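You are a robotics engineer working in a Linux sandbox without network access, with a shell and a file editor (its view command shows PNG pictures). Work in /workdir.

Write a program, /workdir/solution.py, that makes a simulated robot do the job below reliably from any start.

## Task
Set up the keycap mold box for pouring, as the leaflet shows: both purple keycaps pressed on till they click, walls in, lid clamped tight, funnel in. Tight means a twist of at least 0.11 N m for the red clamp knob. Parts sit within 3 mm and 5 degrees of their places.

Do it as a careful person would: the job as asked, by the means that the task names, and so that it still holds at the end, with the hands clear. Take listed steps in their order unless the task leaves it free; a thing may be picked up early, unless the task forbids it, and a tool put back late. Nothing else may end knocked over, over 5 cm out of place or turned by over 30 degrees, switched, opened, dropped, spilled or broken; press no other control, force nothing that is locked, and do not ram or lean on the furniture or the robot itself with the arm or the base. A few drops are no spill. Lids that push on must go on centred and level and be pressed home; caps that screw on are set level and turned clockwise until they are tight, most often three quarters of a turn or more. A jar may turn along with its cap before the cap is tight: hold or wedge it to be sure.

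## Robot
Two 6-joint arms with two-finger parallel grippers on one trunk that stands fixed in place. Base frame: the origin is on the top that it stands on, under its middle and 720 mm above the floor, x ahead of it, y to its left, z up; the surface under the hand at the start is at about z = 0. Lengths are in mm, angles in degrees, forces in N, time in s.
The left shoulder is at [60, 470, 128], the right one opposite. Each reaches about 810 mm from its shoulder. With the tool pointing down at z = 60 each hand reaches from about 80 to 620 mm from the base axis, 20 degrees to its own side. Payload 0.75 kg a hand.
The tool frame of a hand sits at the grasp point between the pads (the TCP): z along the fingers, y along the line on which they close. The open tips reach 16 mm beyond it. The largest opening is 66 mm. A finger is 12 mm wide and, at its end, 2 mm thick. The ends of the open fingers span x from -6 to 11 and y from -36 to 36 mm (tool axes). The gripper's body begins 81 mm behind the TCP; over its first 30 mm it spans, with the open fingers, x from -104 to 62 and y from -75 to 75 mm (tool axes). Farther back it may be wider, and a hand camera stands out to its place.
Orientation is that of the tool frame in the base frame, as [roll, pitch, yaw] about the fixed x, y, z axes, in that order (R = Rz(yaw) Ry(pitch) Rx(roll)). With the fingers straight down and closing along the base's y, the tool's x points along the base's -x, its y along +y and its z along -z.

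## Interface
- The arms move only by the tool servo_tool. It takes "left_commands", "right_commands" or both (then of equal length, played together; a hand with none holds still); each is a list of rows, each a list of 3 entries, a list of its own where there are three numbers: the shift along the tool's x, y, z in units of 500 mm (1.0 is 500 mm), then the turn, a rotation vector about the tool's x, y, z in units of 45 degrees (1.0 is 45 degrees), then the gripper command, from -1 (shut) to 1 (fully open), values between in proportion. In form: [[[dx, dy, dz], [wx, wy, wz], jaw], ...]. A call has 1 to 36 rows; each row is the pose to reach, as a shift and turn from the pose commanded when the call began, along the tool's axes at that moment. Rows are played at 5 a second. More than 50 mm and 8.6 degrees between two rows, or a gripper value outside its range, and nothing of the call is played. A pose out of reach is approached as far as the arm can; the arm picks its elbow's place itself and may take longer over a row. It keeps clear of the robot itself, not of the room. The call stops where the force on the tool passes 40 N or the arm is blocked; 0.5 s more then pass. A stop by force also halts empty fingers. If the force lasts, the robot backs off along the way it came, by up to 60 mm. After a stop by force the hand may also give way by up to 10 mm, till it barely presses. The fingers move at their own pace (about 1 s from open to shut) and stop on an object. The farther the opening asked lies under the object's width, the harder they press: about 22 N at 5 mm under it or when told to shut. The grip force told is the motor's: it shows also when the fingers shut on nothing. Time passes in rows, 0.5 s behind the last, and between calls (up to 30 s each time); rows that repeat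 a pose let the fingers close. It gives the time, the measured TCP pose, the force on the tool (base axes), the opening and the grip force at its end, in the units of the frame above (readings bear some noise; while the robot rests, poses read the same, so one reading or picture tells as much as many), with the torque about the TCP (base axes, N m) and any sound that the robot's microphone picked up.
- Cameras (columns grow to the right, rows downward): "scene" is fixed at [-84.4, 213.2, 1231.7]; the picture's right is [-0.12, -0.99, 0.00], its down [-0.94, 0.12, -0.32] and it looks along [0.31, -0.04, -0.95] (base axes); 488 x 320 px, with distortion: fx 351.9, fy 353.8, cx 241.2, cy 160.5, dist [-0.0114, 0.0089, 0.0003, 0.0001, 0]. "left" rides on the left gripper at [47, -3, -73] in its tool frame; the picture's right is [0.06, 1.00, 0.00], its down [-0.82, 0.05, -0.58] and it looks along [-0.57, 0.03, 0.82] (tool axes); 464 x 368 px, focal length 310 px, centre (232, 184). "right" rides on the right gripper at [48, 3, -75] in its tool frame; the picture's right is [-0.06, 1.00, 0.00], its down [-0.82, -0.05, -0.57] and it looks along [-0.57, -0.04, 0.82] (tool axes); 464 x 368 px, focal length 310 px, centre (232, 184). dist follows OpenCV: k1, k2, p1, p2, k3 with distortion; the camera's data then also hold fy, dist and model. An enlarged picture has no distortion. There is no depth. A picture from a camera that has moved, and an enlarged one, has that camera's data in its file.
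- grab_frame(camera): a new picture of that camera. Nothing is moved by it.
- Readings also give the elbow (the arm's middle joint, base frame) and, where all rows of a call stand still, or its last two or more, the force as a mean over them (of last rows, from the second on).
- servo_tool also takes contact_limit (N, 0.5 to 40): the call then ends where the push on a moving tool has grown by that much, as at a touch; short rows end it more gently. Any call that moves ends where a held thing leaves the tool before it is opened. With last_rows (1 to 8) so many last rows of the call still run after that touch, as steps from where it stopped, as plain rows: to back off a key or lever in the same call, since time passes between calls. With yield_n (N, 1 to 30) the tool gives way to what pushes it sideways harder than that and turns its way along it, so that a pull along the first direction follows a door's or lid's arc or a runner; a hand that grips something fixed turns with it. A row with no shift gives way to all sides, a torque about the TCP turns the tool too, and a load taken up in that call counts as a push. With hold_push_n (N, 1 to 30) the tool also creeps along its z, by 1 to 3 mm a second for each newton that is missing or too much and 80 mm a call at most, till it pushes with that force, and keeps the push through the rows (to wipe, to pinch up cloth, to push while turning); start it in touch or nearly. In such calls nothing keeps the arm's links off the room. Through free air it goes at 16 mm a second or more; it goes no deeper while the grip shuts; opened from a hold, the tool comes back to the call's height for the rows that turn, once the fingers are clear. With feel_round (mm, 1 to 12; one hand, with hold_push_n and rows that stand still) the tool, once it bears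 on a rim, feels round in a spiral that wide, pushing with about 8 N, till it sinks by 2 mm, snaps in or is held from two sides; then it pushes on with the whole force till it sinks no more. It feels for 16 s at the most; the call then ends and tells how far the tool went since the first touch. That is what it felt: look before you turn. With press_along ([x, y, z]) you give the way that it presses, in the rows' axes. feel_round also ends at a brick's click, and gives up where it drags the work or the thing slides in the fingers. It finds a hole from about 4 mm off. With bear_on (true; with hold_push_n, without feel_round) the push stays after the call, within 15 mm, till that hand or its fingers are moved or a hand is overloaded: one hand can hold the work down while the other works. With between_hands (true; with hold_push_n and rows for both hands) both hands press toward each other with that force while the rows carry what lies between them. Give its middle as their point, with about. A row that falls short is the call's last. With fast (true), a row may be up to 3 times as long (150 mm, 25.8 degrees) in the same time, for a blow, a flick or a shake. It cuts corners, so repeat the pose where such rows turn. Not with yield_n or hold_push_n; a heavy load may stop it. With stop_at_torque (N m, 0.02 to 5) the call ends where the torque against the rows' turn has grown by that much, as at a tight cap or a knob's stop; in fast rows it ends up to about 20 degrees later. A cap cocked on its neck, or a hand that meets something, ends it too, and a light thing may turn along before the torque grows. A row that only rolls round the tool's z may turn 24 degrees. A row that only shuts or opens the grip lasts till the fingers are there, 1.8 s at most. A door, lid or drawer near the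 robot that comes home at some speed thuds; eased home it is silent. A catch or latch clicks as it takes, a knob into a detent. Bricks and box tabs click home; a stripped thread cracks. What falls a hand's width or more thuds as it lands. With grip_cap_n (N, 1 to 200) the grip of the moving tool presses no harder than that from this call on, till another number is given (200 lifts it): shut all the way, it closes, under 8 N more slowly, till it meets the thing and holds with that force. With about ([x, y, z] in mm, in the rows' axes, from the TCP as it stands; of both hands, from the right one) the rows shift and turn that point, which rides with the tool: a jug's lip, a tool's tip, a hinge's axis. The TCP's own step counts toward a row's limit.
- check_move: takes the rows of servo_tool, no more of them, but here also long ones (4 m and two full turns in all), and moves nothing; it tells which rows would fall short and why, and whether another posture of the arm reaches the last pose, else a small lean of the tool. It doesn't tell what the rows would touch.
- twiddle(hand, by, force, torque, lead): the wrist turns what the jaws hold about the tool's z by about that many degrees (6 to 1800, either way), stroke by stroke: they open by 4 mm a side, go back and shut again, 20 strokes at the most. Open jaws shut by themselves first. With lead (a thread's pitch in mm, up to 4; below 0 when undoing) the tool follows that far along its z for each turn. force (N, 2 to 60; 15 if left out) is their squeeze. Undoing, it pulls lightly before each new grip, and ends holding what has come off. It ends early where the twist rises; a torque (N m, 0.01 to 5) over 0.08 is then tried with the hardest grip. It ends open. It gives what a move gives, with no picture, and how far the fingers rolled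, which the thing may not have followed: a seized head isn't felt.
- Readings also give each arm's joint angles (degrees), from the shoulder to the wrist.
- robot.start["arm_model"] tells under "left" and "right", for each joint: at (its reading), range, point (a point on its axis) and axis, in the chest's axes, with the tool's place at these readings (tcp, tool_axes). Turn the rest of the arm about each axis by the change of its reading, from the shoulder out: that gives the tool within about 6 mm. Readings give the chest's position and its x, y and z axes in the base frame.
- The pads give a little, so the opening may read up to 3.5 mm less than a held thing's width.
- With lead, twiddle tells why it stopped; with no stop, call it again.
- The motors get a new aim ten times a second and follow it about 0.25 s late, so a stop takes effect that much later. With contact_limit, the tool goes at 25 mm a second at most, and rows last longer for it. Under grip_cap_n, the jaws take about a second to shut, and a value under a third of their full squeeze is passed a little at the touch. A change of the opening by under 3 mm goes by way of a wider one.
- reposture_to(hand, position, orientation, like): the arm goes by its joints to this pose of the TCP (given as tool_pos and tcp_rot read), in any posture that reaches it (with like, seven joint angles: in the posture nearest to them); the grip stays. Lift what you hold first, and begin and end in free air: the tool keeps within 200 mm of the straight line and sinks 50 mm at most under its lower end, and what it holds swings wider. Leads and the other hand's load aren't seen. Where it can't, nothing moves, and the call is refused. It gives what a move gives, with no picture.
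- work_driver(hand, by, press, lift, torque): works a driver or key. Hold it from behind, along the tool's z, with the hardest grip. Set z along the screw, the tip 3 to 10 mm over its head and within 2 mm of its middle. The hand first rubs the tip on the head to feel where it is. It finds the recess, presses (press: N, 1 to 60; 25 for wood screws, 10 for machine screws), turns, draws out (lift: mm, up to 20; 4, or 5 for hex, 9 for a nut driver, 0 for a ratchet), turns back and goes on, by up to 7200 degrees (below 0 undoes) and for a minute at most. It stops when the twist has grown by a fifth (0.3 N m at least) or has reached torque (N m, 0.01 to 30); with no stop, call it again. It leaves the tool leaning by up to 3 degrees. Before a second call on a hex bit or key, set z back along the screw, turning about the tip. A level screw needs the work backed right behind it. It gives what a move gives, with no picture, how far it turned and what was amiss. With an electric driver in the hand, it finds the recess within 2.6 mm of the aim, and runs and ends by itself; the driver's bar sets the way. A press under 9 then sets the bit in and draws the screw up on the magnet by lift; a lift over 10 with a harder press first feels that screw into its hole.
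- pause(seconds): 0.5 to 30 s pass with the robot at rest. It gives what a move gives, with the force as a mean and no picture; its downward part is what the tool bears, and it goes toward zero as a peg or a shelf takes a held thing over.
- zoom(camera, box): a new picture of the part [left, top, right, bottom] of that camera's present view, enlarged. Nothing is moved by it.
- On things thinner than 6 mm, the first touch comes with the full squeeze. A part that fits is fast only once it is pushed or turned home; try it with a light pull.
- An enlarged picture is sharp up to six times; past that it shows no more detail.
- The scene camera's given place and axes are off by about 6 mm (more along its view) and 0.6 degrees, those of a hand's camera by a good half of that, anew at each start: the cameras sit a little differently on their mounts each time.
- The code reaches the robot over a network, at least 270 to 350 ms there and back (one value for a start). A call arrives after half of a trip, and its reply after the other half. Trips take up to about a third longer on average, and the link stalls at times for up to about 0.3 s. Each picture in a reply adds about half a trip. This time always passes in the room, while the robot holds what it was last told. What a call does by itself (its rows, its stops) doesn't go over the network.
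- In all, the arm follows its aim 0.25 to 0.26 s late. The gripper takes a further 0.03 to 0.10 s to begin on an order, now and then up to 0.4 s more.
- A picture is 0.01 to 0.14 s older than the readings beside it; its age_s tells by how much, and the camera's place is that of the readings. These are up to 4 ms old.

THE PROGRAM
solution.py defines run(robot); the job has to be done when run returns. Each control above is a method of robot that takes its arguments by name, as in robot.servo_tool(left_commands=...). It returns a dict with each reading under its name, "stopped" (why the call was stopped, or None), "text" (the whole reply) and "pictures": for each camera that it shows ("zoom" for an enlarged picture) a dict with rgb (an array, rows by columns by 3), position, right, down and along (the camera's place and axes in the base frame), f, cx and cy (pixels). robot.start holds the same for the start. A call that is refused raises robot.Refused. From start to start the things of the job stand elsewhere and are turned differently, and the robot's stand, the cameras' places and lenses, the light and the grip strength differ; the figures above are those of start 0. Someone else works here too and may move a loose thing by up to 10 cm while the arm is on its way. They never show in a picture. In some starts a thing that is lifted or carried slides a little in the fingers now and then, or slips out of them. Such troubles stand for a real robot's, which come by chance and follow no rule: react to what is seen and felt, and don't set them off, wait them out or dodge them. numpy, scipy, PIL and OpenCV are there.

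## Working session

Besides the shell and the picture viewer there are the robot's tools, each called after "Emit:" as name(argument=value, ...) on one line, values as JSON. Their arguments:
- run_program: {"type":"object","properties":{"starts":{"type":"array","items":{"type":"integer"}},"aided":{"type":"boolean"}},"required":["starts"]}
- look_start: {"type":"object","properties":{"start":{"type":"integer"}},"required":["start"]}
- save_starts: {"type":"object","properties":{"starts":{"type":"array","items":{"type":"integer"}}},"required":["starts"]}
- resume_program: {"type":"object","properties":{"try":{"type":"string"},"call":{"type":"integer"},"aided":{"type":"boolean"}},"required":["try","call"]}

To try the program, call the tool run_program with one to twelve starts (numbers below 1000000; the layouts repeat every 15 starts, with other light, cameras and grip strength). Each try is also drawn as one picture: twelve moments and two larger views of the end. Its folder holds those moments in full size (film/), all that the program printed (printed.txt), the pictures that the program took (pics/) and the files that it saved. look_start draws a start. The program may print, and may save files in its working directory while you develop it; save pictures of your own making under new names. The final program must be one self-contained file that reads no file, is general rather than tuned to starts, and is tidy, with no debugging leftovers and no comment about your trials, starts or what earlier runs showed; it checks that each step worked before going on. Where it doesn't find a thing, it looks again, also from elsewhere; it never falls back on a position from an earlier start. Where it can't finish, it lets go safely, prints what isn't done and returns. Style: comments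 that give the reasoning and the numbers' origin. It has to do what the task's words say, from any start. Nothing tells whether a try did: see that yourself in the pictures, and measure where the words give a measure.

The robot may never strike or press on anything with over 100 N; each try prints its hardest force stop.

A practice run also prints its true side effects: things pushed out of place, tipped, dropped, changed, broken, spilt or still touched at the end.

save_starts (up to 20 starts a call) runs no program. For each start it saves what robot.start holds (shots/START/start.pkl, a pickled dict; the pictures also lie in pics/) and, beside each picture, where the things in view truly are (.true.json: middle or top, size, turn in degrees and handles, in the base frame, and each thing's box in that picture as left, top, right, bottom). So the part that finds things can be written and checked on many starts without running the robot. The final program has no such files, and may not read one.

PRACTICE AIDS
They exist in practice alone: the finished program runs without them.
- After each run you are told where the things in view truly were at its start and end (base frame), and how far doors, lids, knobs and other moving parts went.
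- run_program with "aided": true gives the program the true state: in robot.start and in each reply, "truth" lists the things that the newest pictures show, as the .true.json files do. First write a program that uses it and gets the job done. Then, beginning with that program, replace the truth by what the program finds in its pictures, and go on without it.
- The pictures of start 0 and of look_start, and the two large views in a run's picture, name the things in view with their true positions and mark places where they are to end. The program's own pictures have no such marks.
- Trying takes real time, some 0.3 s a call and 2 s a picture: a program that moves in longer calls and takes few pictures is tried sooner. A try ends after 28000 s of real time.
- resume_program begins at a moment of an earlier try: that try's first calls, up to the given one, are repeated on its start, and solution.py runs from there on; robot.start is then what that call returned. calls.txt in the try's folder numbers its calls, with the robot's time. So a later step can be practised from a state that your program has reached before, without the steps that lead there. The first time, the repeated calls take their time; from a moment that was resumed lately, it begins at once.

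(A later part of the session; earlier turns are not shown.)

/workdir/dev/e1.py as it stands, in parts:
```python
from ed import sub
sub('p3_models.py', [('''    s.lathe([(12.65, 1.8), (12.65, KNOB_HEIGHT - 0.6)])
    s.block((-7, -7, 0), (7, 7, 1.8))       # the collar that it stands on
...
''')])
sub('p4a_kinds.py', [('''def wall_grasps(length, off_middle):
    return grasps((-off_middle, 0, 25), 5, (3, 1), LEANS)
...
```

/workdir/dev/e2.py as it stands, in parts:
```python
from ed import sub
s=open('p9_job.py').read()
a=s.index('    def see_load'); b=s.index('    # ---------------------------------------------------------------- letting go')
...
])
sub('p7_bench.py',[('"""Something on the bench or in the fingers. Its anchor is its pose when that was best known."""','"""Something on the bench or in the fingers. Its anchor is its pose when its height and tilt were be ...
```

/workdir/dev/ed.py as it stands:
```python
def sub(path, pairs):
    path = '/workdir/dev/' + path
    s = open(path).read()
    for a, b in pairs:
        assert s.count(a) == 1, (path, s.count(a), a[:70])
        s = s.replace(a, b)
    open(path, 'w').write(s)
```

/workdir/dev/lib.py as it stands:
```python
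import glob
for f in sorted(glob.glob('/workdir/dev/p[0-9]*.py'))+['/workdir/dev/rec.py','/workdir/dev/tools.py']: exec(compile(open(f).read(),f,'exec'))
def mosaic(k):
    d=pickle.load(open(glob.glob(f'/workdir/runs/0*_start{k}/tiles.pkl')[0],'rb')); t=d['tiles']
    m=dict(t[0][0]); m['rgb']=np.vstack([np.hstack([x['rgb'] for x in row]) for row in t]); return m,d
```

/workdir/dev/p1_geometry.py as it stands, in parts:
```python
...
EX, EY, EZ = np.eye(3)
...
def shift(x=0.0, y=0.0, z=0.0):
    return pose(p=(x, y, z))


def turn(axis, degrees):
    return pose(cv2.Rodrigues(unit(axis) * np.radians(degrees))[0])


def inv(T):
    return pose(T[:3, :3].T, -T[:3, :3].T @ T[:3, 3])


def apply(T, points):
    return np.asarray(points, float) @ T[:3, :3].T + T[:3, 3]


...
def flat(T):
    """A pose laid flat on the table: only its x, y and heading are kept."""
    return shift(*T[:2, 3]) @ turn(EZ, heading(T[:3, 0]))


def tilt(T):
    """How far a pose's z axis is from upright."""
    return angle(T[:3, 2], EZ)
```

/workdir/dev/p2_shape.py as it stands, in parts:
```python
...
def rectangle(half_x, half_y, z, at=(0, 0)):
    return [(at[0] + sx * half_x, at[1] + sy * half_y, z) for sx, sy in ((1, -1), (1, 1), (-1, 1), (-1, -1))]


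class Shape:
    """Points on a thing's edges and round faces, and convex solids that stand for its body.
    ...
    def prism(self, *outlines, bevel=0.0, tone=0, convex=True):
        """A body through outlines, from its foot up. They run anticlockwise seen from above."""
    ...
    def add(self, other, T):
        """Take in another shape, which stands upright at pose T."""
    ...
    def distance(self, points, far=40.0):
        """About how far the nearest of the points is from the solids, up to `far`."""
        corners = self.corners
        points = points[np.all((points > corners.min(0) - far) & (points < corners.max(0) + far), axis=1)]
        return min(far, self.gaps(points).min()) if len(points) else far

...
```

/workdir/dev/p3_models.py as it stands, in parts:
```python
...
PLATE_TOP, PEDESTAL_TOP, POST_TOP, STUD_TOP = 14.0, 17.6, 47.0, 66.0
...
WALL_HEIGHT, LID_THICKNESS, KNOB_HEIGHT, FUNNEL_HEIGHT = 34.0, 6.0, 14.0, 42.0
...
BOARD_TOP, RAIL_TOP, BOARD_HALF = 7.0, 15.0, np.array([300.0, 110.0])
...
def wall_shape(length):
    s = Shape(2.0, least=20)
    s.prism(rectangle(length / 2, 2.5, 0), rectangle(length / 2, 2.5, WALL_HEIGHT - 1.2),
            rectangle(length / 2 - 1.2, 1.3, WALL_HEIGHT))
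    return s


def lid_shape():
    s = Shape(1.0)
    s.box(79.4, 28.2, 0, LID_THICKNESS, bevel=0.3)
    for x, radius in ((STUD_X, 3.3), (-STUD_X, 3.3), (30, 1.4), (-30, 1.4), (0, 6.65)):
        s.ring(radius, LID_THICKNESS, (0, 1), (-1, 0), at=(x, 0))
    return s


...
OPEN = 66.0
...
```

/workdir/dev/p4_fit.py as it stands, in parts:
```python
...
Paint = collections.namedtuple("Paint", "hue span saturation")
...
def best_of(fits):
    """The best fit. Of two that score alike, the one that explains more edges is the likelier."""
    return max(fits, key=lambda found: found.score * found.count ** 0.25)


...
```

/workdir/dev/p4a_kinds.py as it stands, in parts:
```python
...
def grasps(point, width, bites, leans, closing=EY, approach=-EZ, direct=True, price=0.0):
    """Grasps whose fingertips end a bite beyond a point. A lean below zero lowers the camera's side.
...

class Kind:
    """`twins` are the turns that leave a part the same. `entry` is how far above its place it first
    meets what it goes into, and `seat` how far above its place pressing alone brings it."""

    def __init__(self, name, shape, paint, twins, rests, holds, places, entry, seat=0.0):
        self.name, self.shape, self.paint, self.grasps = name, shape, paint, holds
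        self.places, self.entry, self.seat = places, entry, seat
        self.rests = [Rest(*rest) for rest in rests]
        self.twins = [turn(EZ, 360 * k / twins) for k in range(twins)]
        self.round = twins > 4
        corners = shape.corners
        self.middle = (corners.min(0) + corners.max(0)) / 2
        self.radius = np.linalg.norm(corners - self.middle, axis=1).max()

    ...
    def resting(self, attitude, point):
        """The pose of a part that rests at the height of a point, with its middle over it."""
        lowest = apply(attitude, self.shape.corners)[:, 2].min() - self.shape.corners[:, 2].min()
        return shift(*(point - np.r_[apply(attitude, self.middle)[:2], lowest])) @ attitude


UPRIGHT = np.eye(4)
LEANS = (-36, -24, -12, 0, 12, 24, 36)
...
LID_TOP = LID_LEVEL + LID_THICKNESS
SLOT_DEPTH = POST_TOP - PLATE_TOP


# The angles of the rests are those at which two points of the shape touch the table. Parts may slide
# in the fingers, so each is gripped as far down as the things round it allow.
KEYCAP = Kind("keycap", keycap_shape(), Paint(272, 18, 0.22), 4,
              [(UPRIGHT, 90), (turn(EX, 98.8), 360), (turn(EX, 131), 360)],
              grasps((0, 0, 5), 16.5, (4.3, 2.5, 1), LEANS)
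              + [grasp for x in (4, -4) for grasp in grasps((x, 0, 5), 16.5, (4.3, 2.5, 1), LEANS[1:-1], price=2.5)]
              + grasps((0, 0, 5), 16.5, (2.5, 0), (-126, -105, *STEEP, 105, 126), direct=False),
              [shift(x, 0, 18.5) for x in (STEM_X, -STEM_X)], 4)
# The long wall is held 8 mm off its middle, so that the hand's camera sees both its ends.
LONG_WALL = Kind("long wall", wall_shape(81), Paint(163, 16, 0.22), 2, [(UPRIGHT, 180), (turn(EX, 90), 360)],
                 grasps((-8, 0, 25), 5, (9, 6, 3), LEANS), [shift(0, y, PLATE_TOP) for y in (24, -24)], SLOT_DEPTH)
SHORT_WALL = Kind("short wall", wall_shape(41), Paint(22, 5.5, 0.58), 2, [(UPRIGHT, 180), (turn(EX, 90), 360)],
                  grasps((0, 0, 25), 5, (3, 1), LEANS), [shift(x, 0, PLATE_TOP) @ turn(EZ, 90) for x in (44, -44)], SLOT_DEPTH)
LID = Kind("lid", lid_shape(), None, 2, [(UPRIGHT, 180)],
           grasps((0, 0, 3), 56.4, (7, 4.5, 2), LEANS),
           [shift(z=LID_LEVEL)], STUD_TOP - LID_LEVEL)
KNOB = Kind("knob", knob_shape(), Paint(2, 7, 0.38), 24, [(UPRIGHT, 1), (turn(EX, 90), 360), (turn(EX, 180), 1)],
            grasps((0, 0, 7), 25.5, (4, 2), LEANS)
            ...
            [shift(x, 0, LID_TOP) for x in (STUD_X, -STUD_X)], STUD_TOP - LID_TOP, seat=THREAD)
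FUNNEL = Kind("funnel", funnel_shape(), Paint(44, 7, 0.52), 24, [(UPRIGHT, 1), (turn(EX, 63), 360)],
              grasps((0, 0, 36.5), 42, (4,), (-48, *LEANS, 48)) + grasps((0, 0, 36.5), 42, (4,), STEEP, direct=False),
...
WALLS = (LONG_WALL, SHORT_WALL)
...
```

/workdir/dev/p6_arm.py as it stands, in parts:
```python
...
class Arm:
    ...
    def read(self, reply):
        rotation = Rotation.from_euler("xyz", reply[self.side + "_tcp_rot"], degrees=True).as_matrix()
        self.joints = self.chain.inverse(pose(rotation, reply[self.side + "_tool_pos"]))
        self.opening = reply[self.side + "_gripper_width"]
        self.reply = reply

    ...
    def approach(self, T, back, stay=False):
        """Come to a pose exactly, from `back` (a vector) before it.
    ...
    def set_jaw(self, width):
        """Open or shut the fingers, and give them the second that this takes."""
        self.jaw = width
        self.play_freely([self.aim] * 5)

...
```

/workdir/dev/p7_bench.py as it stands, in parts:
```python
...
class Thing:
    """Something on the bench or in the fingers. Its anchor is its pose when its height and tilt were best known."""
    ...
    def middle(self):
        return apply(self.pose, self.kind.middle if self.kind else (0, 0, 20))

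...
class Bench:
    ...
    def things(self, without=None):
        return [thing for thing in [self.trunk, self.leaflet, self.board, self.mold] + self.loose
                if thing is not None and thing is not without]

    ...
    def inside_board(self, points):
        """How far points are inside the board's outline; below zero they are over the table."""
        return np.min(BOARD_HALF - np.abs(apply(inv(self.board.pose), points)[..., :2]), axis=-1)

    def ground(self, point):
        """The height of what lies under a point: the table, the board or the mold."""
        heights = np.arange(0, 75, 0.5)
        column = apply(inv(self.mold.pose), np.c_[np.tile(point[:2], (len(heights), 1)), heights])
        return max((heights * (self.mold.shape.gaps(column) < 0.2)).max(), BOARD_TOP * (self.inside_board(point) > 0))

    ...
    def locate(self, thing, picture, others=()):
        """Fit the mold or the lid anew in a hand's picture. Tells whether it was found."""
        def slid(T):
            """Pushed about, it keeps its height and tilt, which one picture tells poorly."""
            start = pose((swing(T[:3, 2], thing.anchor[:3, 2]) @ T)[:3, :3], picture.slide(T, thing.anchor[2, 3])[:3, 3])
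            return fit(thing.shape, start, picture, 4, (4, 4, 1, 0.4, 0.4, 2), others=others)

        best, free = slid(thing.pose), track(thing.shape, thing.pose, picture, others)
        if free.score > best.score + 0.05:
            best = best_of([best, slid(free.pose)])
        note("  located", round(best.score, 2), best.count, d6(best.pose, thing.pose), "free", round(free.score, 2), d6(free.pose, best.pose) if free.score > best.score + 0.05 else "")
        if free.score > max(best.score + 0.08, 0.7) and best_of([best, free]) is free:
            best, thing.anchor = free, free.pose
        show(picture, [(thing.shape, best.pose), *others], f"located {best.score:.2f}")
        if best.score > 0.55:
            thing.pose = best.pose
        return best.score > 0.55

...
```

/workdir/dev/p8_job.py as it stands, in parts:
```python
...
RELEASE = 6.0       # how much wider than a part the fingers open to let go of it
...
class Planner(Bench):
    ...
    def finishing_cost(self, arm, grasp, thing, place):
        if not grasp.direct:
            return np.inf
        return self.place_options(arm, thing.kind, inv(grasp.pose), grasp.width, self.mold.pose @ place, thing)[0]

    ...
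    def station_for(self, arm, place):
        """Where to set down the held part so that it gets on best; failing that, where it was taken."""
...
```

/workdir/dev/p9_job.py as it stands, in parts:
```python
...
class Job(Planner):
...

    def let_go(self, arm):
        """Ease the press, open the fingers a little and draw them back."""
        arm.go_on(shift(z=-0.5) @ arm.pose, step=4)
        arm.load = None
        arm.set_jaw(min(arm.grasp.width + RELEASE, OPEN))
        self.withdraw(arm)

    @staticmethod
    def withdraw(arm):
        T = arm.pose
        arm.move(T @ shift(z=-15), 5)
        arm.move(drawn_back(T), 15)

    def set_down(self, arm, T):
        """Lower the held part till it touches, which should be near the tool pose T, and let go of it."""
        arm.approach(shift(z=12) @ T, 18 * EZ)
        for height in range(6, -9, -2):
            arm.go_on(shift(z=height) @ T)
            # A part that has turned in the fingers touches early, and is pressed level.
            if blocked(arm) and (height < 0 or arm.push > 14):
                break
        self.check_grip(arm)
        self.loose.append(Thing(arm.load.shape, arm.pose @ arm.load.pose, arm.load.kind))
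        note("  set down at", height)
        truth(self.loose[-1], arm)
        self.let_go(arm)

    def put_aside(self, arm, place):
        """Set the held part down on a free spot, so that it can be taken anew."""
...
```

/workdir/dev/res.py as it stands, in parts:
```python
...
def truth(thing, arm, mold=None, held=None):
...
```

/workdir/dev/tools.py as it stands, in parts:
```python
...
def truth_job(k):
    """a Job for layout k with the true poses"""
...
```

View /workdir/pics/sheet.png

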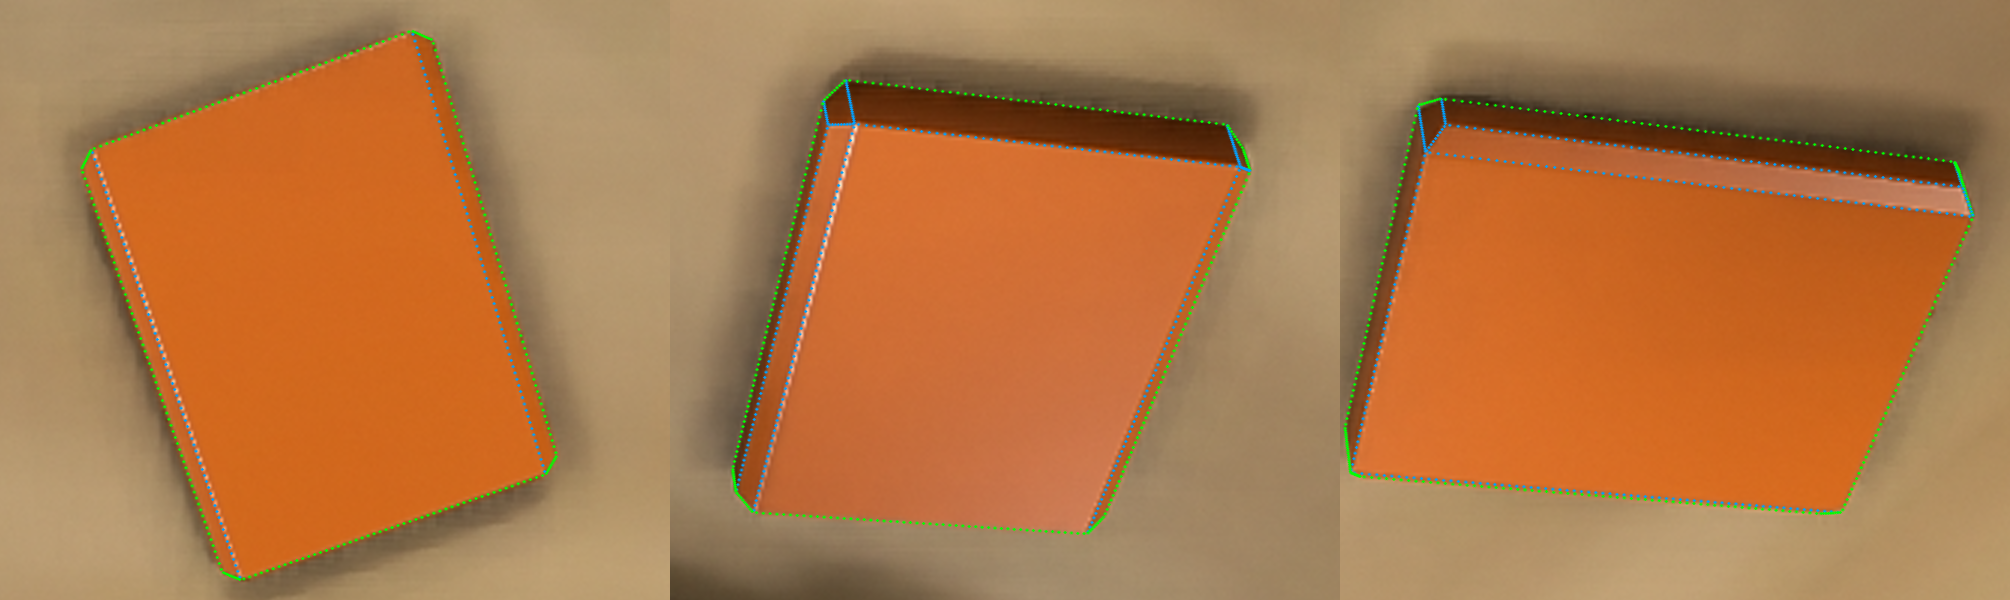

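```bash
cd /workdir/dev; mkdir -p bak4; cp p*.py bak4/; python3 - <<'E'
from ed import sub
sub('p3_models.py', [('''    s = Shape(2.0, least=20)
    s.prism(rectangle(length / 2, 2.5, 0), rectangle(length / 2, 2.5, WALL_HEIGHT - 1.2),
            rectangle(length / 2 - 1.2, 1.3, WALL_HEIGHT))
''','''    """A wall is chamfered alike at its top and its foot, so it has no right way up."""
    s = Shape(2.0, least=20)
    s.prism(*(rectangle(length / 2 - inset, 2.5 - inset, z)
              for inset, z in ((1.2, 0), (0, 1.5), (0, WALL_HEIGHT - 1.5), (1.2, WALL_HEIGHT))))
''')])
sub('p4a_kinds.py', [
('''class Kind:
    """`twins` are the turns that leave a part the same. `entry` is how far above its place it first
    meets what it goes into, and `seat` how far above its place pressing alone brings it."""
''','''def edge_grasps(width, closing):
    """Grasps of a wall that lies flat. The lowest corner of a fingertip, 4.9 mm from its middle, all but touches the table."""
    return [grasp for lean in np.radians((-54, -46, 0, 36)) for grasp in
            grasps((0, 0, WALL_HEIGHT / 2), width, [(2.2 - 4.9 * abs(np.sin(lean))) / np.cos(lean)], [np.degrees(lean)],
                   closing, -EY, direct=False)]


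def round_turns(count):
    return [turn(EZ, 360 * k / count) for k in range(count)]


class Kind:
    """`twins` are the turns that leave a part the same. `entry` is how far above its place it first
    meets what it goes into, and `seat` how far above its place pressing alone brings it."""
'''),
('''        self.twins = [turn(EZ, 360 * k / twins) for k in range(twins)]
        self.round = twins > 4
''','''        self.twins, self.round = twins, len(twins) > 4
'''),
('Paint(272, 18, 0.22), 4,','Paint(272, 18, 0.22), round_turns(4),'),
('''LONG_WALL = Kind("long wall", wall_shape(81), Paint(163, 16, 0.22), 2, [(UPRIGHT, 180), (turn(EX, 90), 360)],
                 grasps((-8, 0, 25), 5, (9, 6, 3), LEANS), [shift(0, y, PLATE_TOP) for y in (24, -24)], SLOT_DEPTH)
SHORT_WALL = Kind("short wall", wall_shape(41), Paint(22, 5.5, 0.58), 2, [(UPRIGHT, 180), (turn(EX, 90), 360)],
                  grasps((0, 0, 25), 5, (3, 1), LEANS), [shift(x, 0, PLATE_TOP) @ turn(EZ, 90) for x in (44, -44)], SLOT_DEPTH)
LID = Kind("lid", lid_shape(), None, 2,''','''LONG_WALL = Kind("long wall", wall_shape(81), Paint(163, 16, 0.22), WALL_TWINS, WALL_RESTS,
                 grasps((-8, 0, 25), 5, (9, 6, 3), LEANS) + WALL_RAISING,
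                 [shift(0, y, PLATE_TOP) for y in (24, -24)], SLOT_DEPTH)
SHORT_WALL = Kind("short wall", wall_shape(41), Paint(22, 5.5, 0.58), WALL_TWINS, WALL_RESTS,
                  grasps((0, 0, 25), 5, (3, 1), LEANS) + WALL_RAISING + edge_grasps(41, EX),
                  [shift(x, 0, PLATE_TOP) @ turn(EZ, 90) for x in (44, -44)], SLOT_DEPTH)
LID = Kind("lid", lid_shape(), None, round_turns(2),'''),
('Paint(2, 7, 0.38), 24,','Paint(2, 7, 0.38), round_turns(24),'),
('Paint(44, 7, 0.52), 24,','Paint(44, 7, 0.52), round_turns(24),'),
('''SLOT_DEPTH = POST_TOP - PLATE_TOP
''','''SLOT_DEPTH = POST_TOP - PLATE_TOP
WALL_TWINS = round_turns(2) + [shift(z=WALL_HEIGHT) @ turn(axis, 180) for axis in (EX, EY)]
WALL_RESTS = [(UPRIGHT, 180), (turn(EX, 90), 180), (turn(EY, 90), 180)]
# A fallen wall is taken by its top and foot and stood on one end, then taken by its faces and stood upright.
WALL_RAISING = edge_grasps(WALL_HEIGHT, EZ) + grasps((0, 0, WALL_HEIGHT / 2), 5, (0,), (-48, 42), direct=False)
'''),
])
sub('p7_bench.py', [
('''        if free.score > max(best.score + 0.08, 0.7) and best_of([best, free]) is free:
''','''        # A close view of the mold, with under 600 edge points, may fit best at a wrong tilt. On the board's edge it leans by 9 degrees at most.
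        credible = thing is not self.mold or (free.count > 600 and tilt(free.pose) < 9)
        if credible and free.score > max(best.score + 0.08, 0.7) and best_of([best, free]) is free:
'''),
])
sub('p9_job.py', [
('''    def let_go(self, arm):
''','''    def let_go(self, arm, spare=RELEASE):
'''),
('''        arm.set_jaw(min(arm.grasp.width + RELEASE, OPEN))
        self.withdraw(arm)
''','''        arm.set_jaw(min(arm.grasp.width + spare, OPEN))
        self.withdraw(arm)
'''),
('''        arm.approach(shift(z=12) @ T, 18 * EZ)
        for height in range(6, -9, -2):
''','''        wall = arm.load.kind in WALLS
        arm.approach(shift(z=12) @ T, 18 * EZ)
        # A wall that is held by its edges would tip in the fingers under a press, and it stands only within 4 degrees.
        for height in range(6, -1 if wall and arm.grasp.width > 5 else -9, -2):
'''),
('''        truth(self.loose[-1], arm)
        self.let_go(arm)
''','''        truth(self.loose[-1], arm)
        self.let_go(arm, 16 if wall else RELEASE)
        truth(self.loose[-1], arm)
'''),
])
E
grep -n "twins" p*.py | grep -v p4a; cat > t45.py <<'E'
exec(open('/workdir/dev/lib.py').read())
import time
rng=np.random.default_rng(int(sys.argv[1]))
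for k in map(int,sys.argv[2:]):
  for kind in (SHORT_WALL,LONG_WALL):
    J=truth_job(k); J.loose=[t for t in J.loose if t.kind is not KEYCAP]
    for p in KEYCAP.places: J.mold.shape.add(KEYCAP.shape,p)
    if kind is SHORT_WALL:
        J.loose=[t for t in J.loose if t.kind is not LONG_WALL]
        for p in LONG_WALL.places: J.mold.shape.add(LONG_WALL.shape,p)
    w=[t for t in J.loose if t.kind is kind][0]; src=w.middle
    for trial in range(3):
        for _ in range(200):
            p=src+(J.mold.middle-src)*rng.uniform(0.1,0.9)+rng.normal(0,40,3); p[2]=BOARD_TOP*(J.inside_board(p)>0)
            w.pose=kind.resting(turn(EZ,rng.uniform(0,180))@turn(EX,90),p)
            if abs(J.inside_board(p))>40 and min(o.shape.distance(apply(inv(o.pose),w.corners+2*EZ)) for o in J.things(w))>1.5 and J.ground(p)<8: break
        t0=time.time(); out=[]; th=w; J.ways=None if trial==0 else J.ways
        for step in range(5):
            plan=J.plan(th,kind.places[0])
            if plan is None: out.append('NONE'); break
            out.append(f"{plan.arm.side[0]} w{plan.grasp.width} lean{180-tilt(plan.pick):.0f} c{plan.cost:.0f}")
            if J.finishing_cost(plan.arm,plan.grasp,th,kind.places[0])<np.inf: out.append('IN'); break
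            a=plan.arm; a.grasp=plan.grasp; a.source=th.pose; a.load=Thing(kind.shape,inv(plan.grasp.pose),kind); J.loose.remove(th)
            st=J.station_for(a,kind.places[0]); a.load=None
            th.pose=st; J.loose.append(th); out.append(f"-> tilt{tilt(st):.0f}{'E' if abs(st[2,0])>.9 else ''} {th.middle[:2].round()}")
        print(k,kind.name,p.round(),' | '.join(out),f'{time.time()-t0:.0f}s',flush=True)
E
(OMP_NUM_THREADS=1 timeout 400 python3 t45.py 1 13 4 > /tmp/a1.txt 2>&1 &  OMP_NUM_THREADS=1 timeout 400 python3 t45.py 2 5 10 > /tmp/a2.txt 2>&1; wait); cat /tmp/a1.txt /tmp/a2.txt
```

```text
p8_job.py:51:        for T in filter(points_down, (thing.pose @ twin @ grasp.pose for twin in thing.kind.twins)):
p8_job.py:73:        for twin in kind.twins:
p9_job.py:123:        T = min((thing.pose @ twin @ grasp.pose for twin in kind.twins), key=lambda T: apart(T, plan.pick)[1])
13 short wall [273. 219.   7.] l w41 lean36 c20 | -> tilt0 [275.  80.] | l w5 lean0 c1 | IN 34s
13 short wall [231. 239.   7.] l w41 lean36 c25 | -> tilt0 [275.  80.] | l w5 lean0 c1 | IN 1s
13 short wall [225. 149.   7.] l w41 lean36 c30 | -> tilt0 [275.  80.] | l w5 lean0 c1 | IN 1s
13 long wall [324. 206.   7.] l w34.0 lean0 c43 | -> tilt90 [275. 100.] | r w34.0 lean46 c23 | -> tilt90E [ 455. -100.] | r w5 lean54 c4 | IN 34s
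13 long wall [244. 253.   7.] l w34.0 lean0 c44 | -> tilt90 [275. 100.] | r w34.0 lean46 c23 | -> tilt90E [ 455. -100.] | r w5 lean54 c4 | IN 3s
13 long wall [277. 306.   7.] NONE 1s
4 short wall [233. 203.   7.] l w41 lean36 c19 | -> tilt0 [215. 240.] | l w5 lean0 c1 | IN 23s
4 short wall [292. 213.   7.] l w34.0 lean0 c37 | -> tilt90 [215. 240.] | l w41 lean36 c19 | -> tilt0 [215. 240.] | l w5 lean0 c1 | IN 2s
4 short wall [299. 235.   7.] l w34.0 lean0 c37 | -> tilt90 [215. 240.] | l w41 lean36 c19 | -> tilt0 [215. 240.] | l w5 lean0 c1 | IN 2s
4 long wall [330. 290.   7.] l w34.0 lean36 c38 | -> tilt90E [115. 300.] | l w5 lean54 c5 | IN 19s
4 long wall [238. 267.   7.] l w34.0 lean0 c44 | -> tilt90 [115. 300.] | l w34.0 lean54 c24 | -> tilt90E [115. 300.] | l w5 lean54 c4 | IN 3s
4 long wall [335. 311.   7.] NONE 1s
5 short wall [254. 228.   7.] l w34.0 lean0 c37 | -> tilt90 [215.   0.] | l w41 lean46 c19 | -> tilt180 [215. 340.] | l w5 lean0 c1 | IN 36s
5 short wall [216. 206.   7.] l w41 lean0 c37 | -> tilt90 [215.   0.] | l w41 lean46 c19 | -> tilt180 [215. 340.] | l w5 lean0 c1 | IN 2s
5 short wall [240. 189.   7.] r w41 lean54 c21 | -> tilt180 [115.  20.] | l w5 lean0 c1 | IN 1s
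5 long wall [255. 137.   7.] NONE 30s
5 long wall [250. 177.   7.] l w34.0 lean0 c40 | -> tilt90 [435.  80.] | r w34.0 lean46 c22 | -> tilt90E [ 455. -100.] | r w5 lean54 c4 | IN 3s
5 long wall [260. 206.   7.] NONE 1s
10 short wall [285. 205.   7.] l w41 lean36 c19 | -> tilt0 [275. 180.] | l w5 lean0 c1 | IN 31s
10 short wall [242. 131.   7.] l w41 lean36 c19 | -> tilt0 [275. 180.] | l w5 lean0 c1 | IN 1s
10 short wall [248. 220.   7.] l w34.0 lean36 c36 | -> tilt90E [275. 180.] | l w5 lean42 c18 | -> tilt0 [ 455. -100.] | r w5 lean0 c1 | IN 2s
10 long wall [246. 245.   7.] l w34.0 lean36 c23 | -> tilt90E [ 455. -100.] | r w5 lean54 c5 | IN 32s
10 long wall [221. 168.   7.] l w34.0 lean36 c23 | -> tilt90E [ 455. -100.] | r w5 lean54 c5 | IN 3s
10 long wall [215. 212.   7.] l w34.0 lean0 c40 | -> tilt90 [255. 160.] | l w34.0 lean36 c23 | -> tilt90E [ 455. -100.] | r w5 lean54 c5 | IN 5s
```

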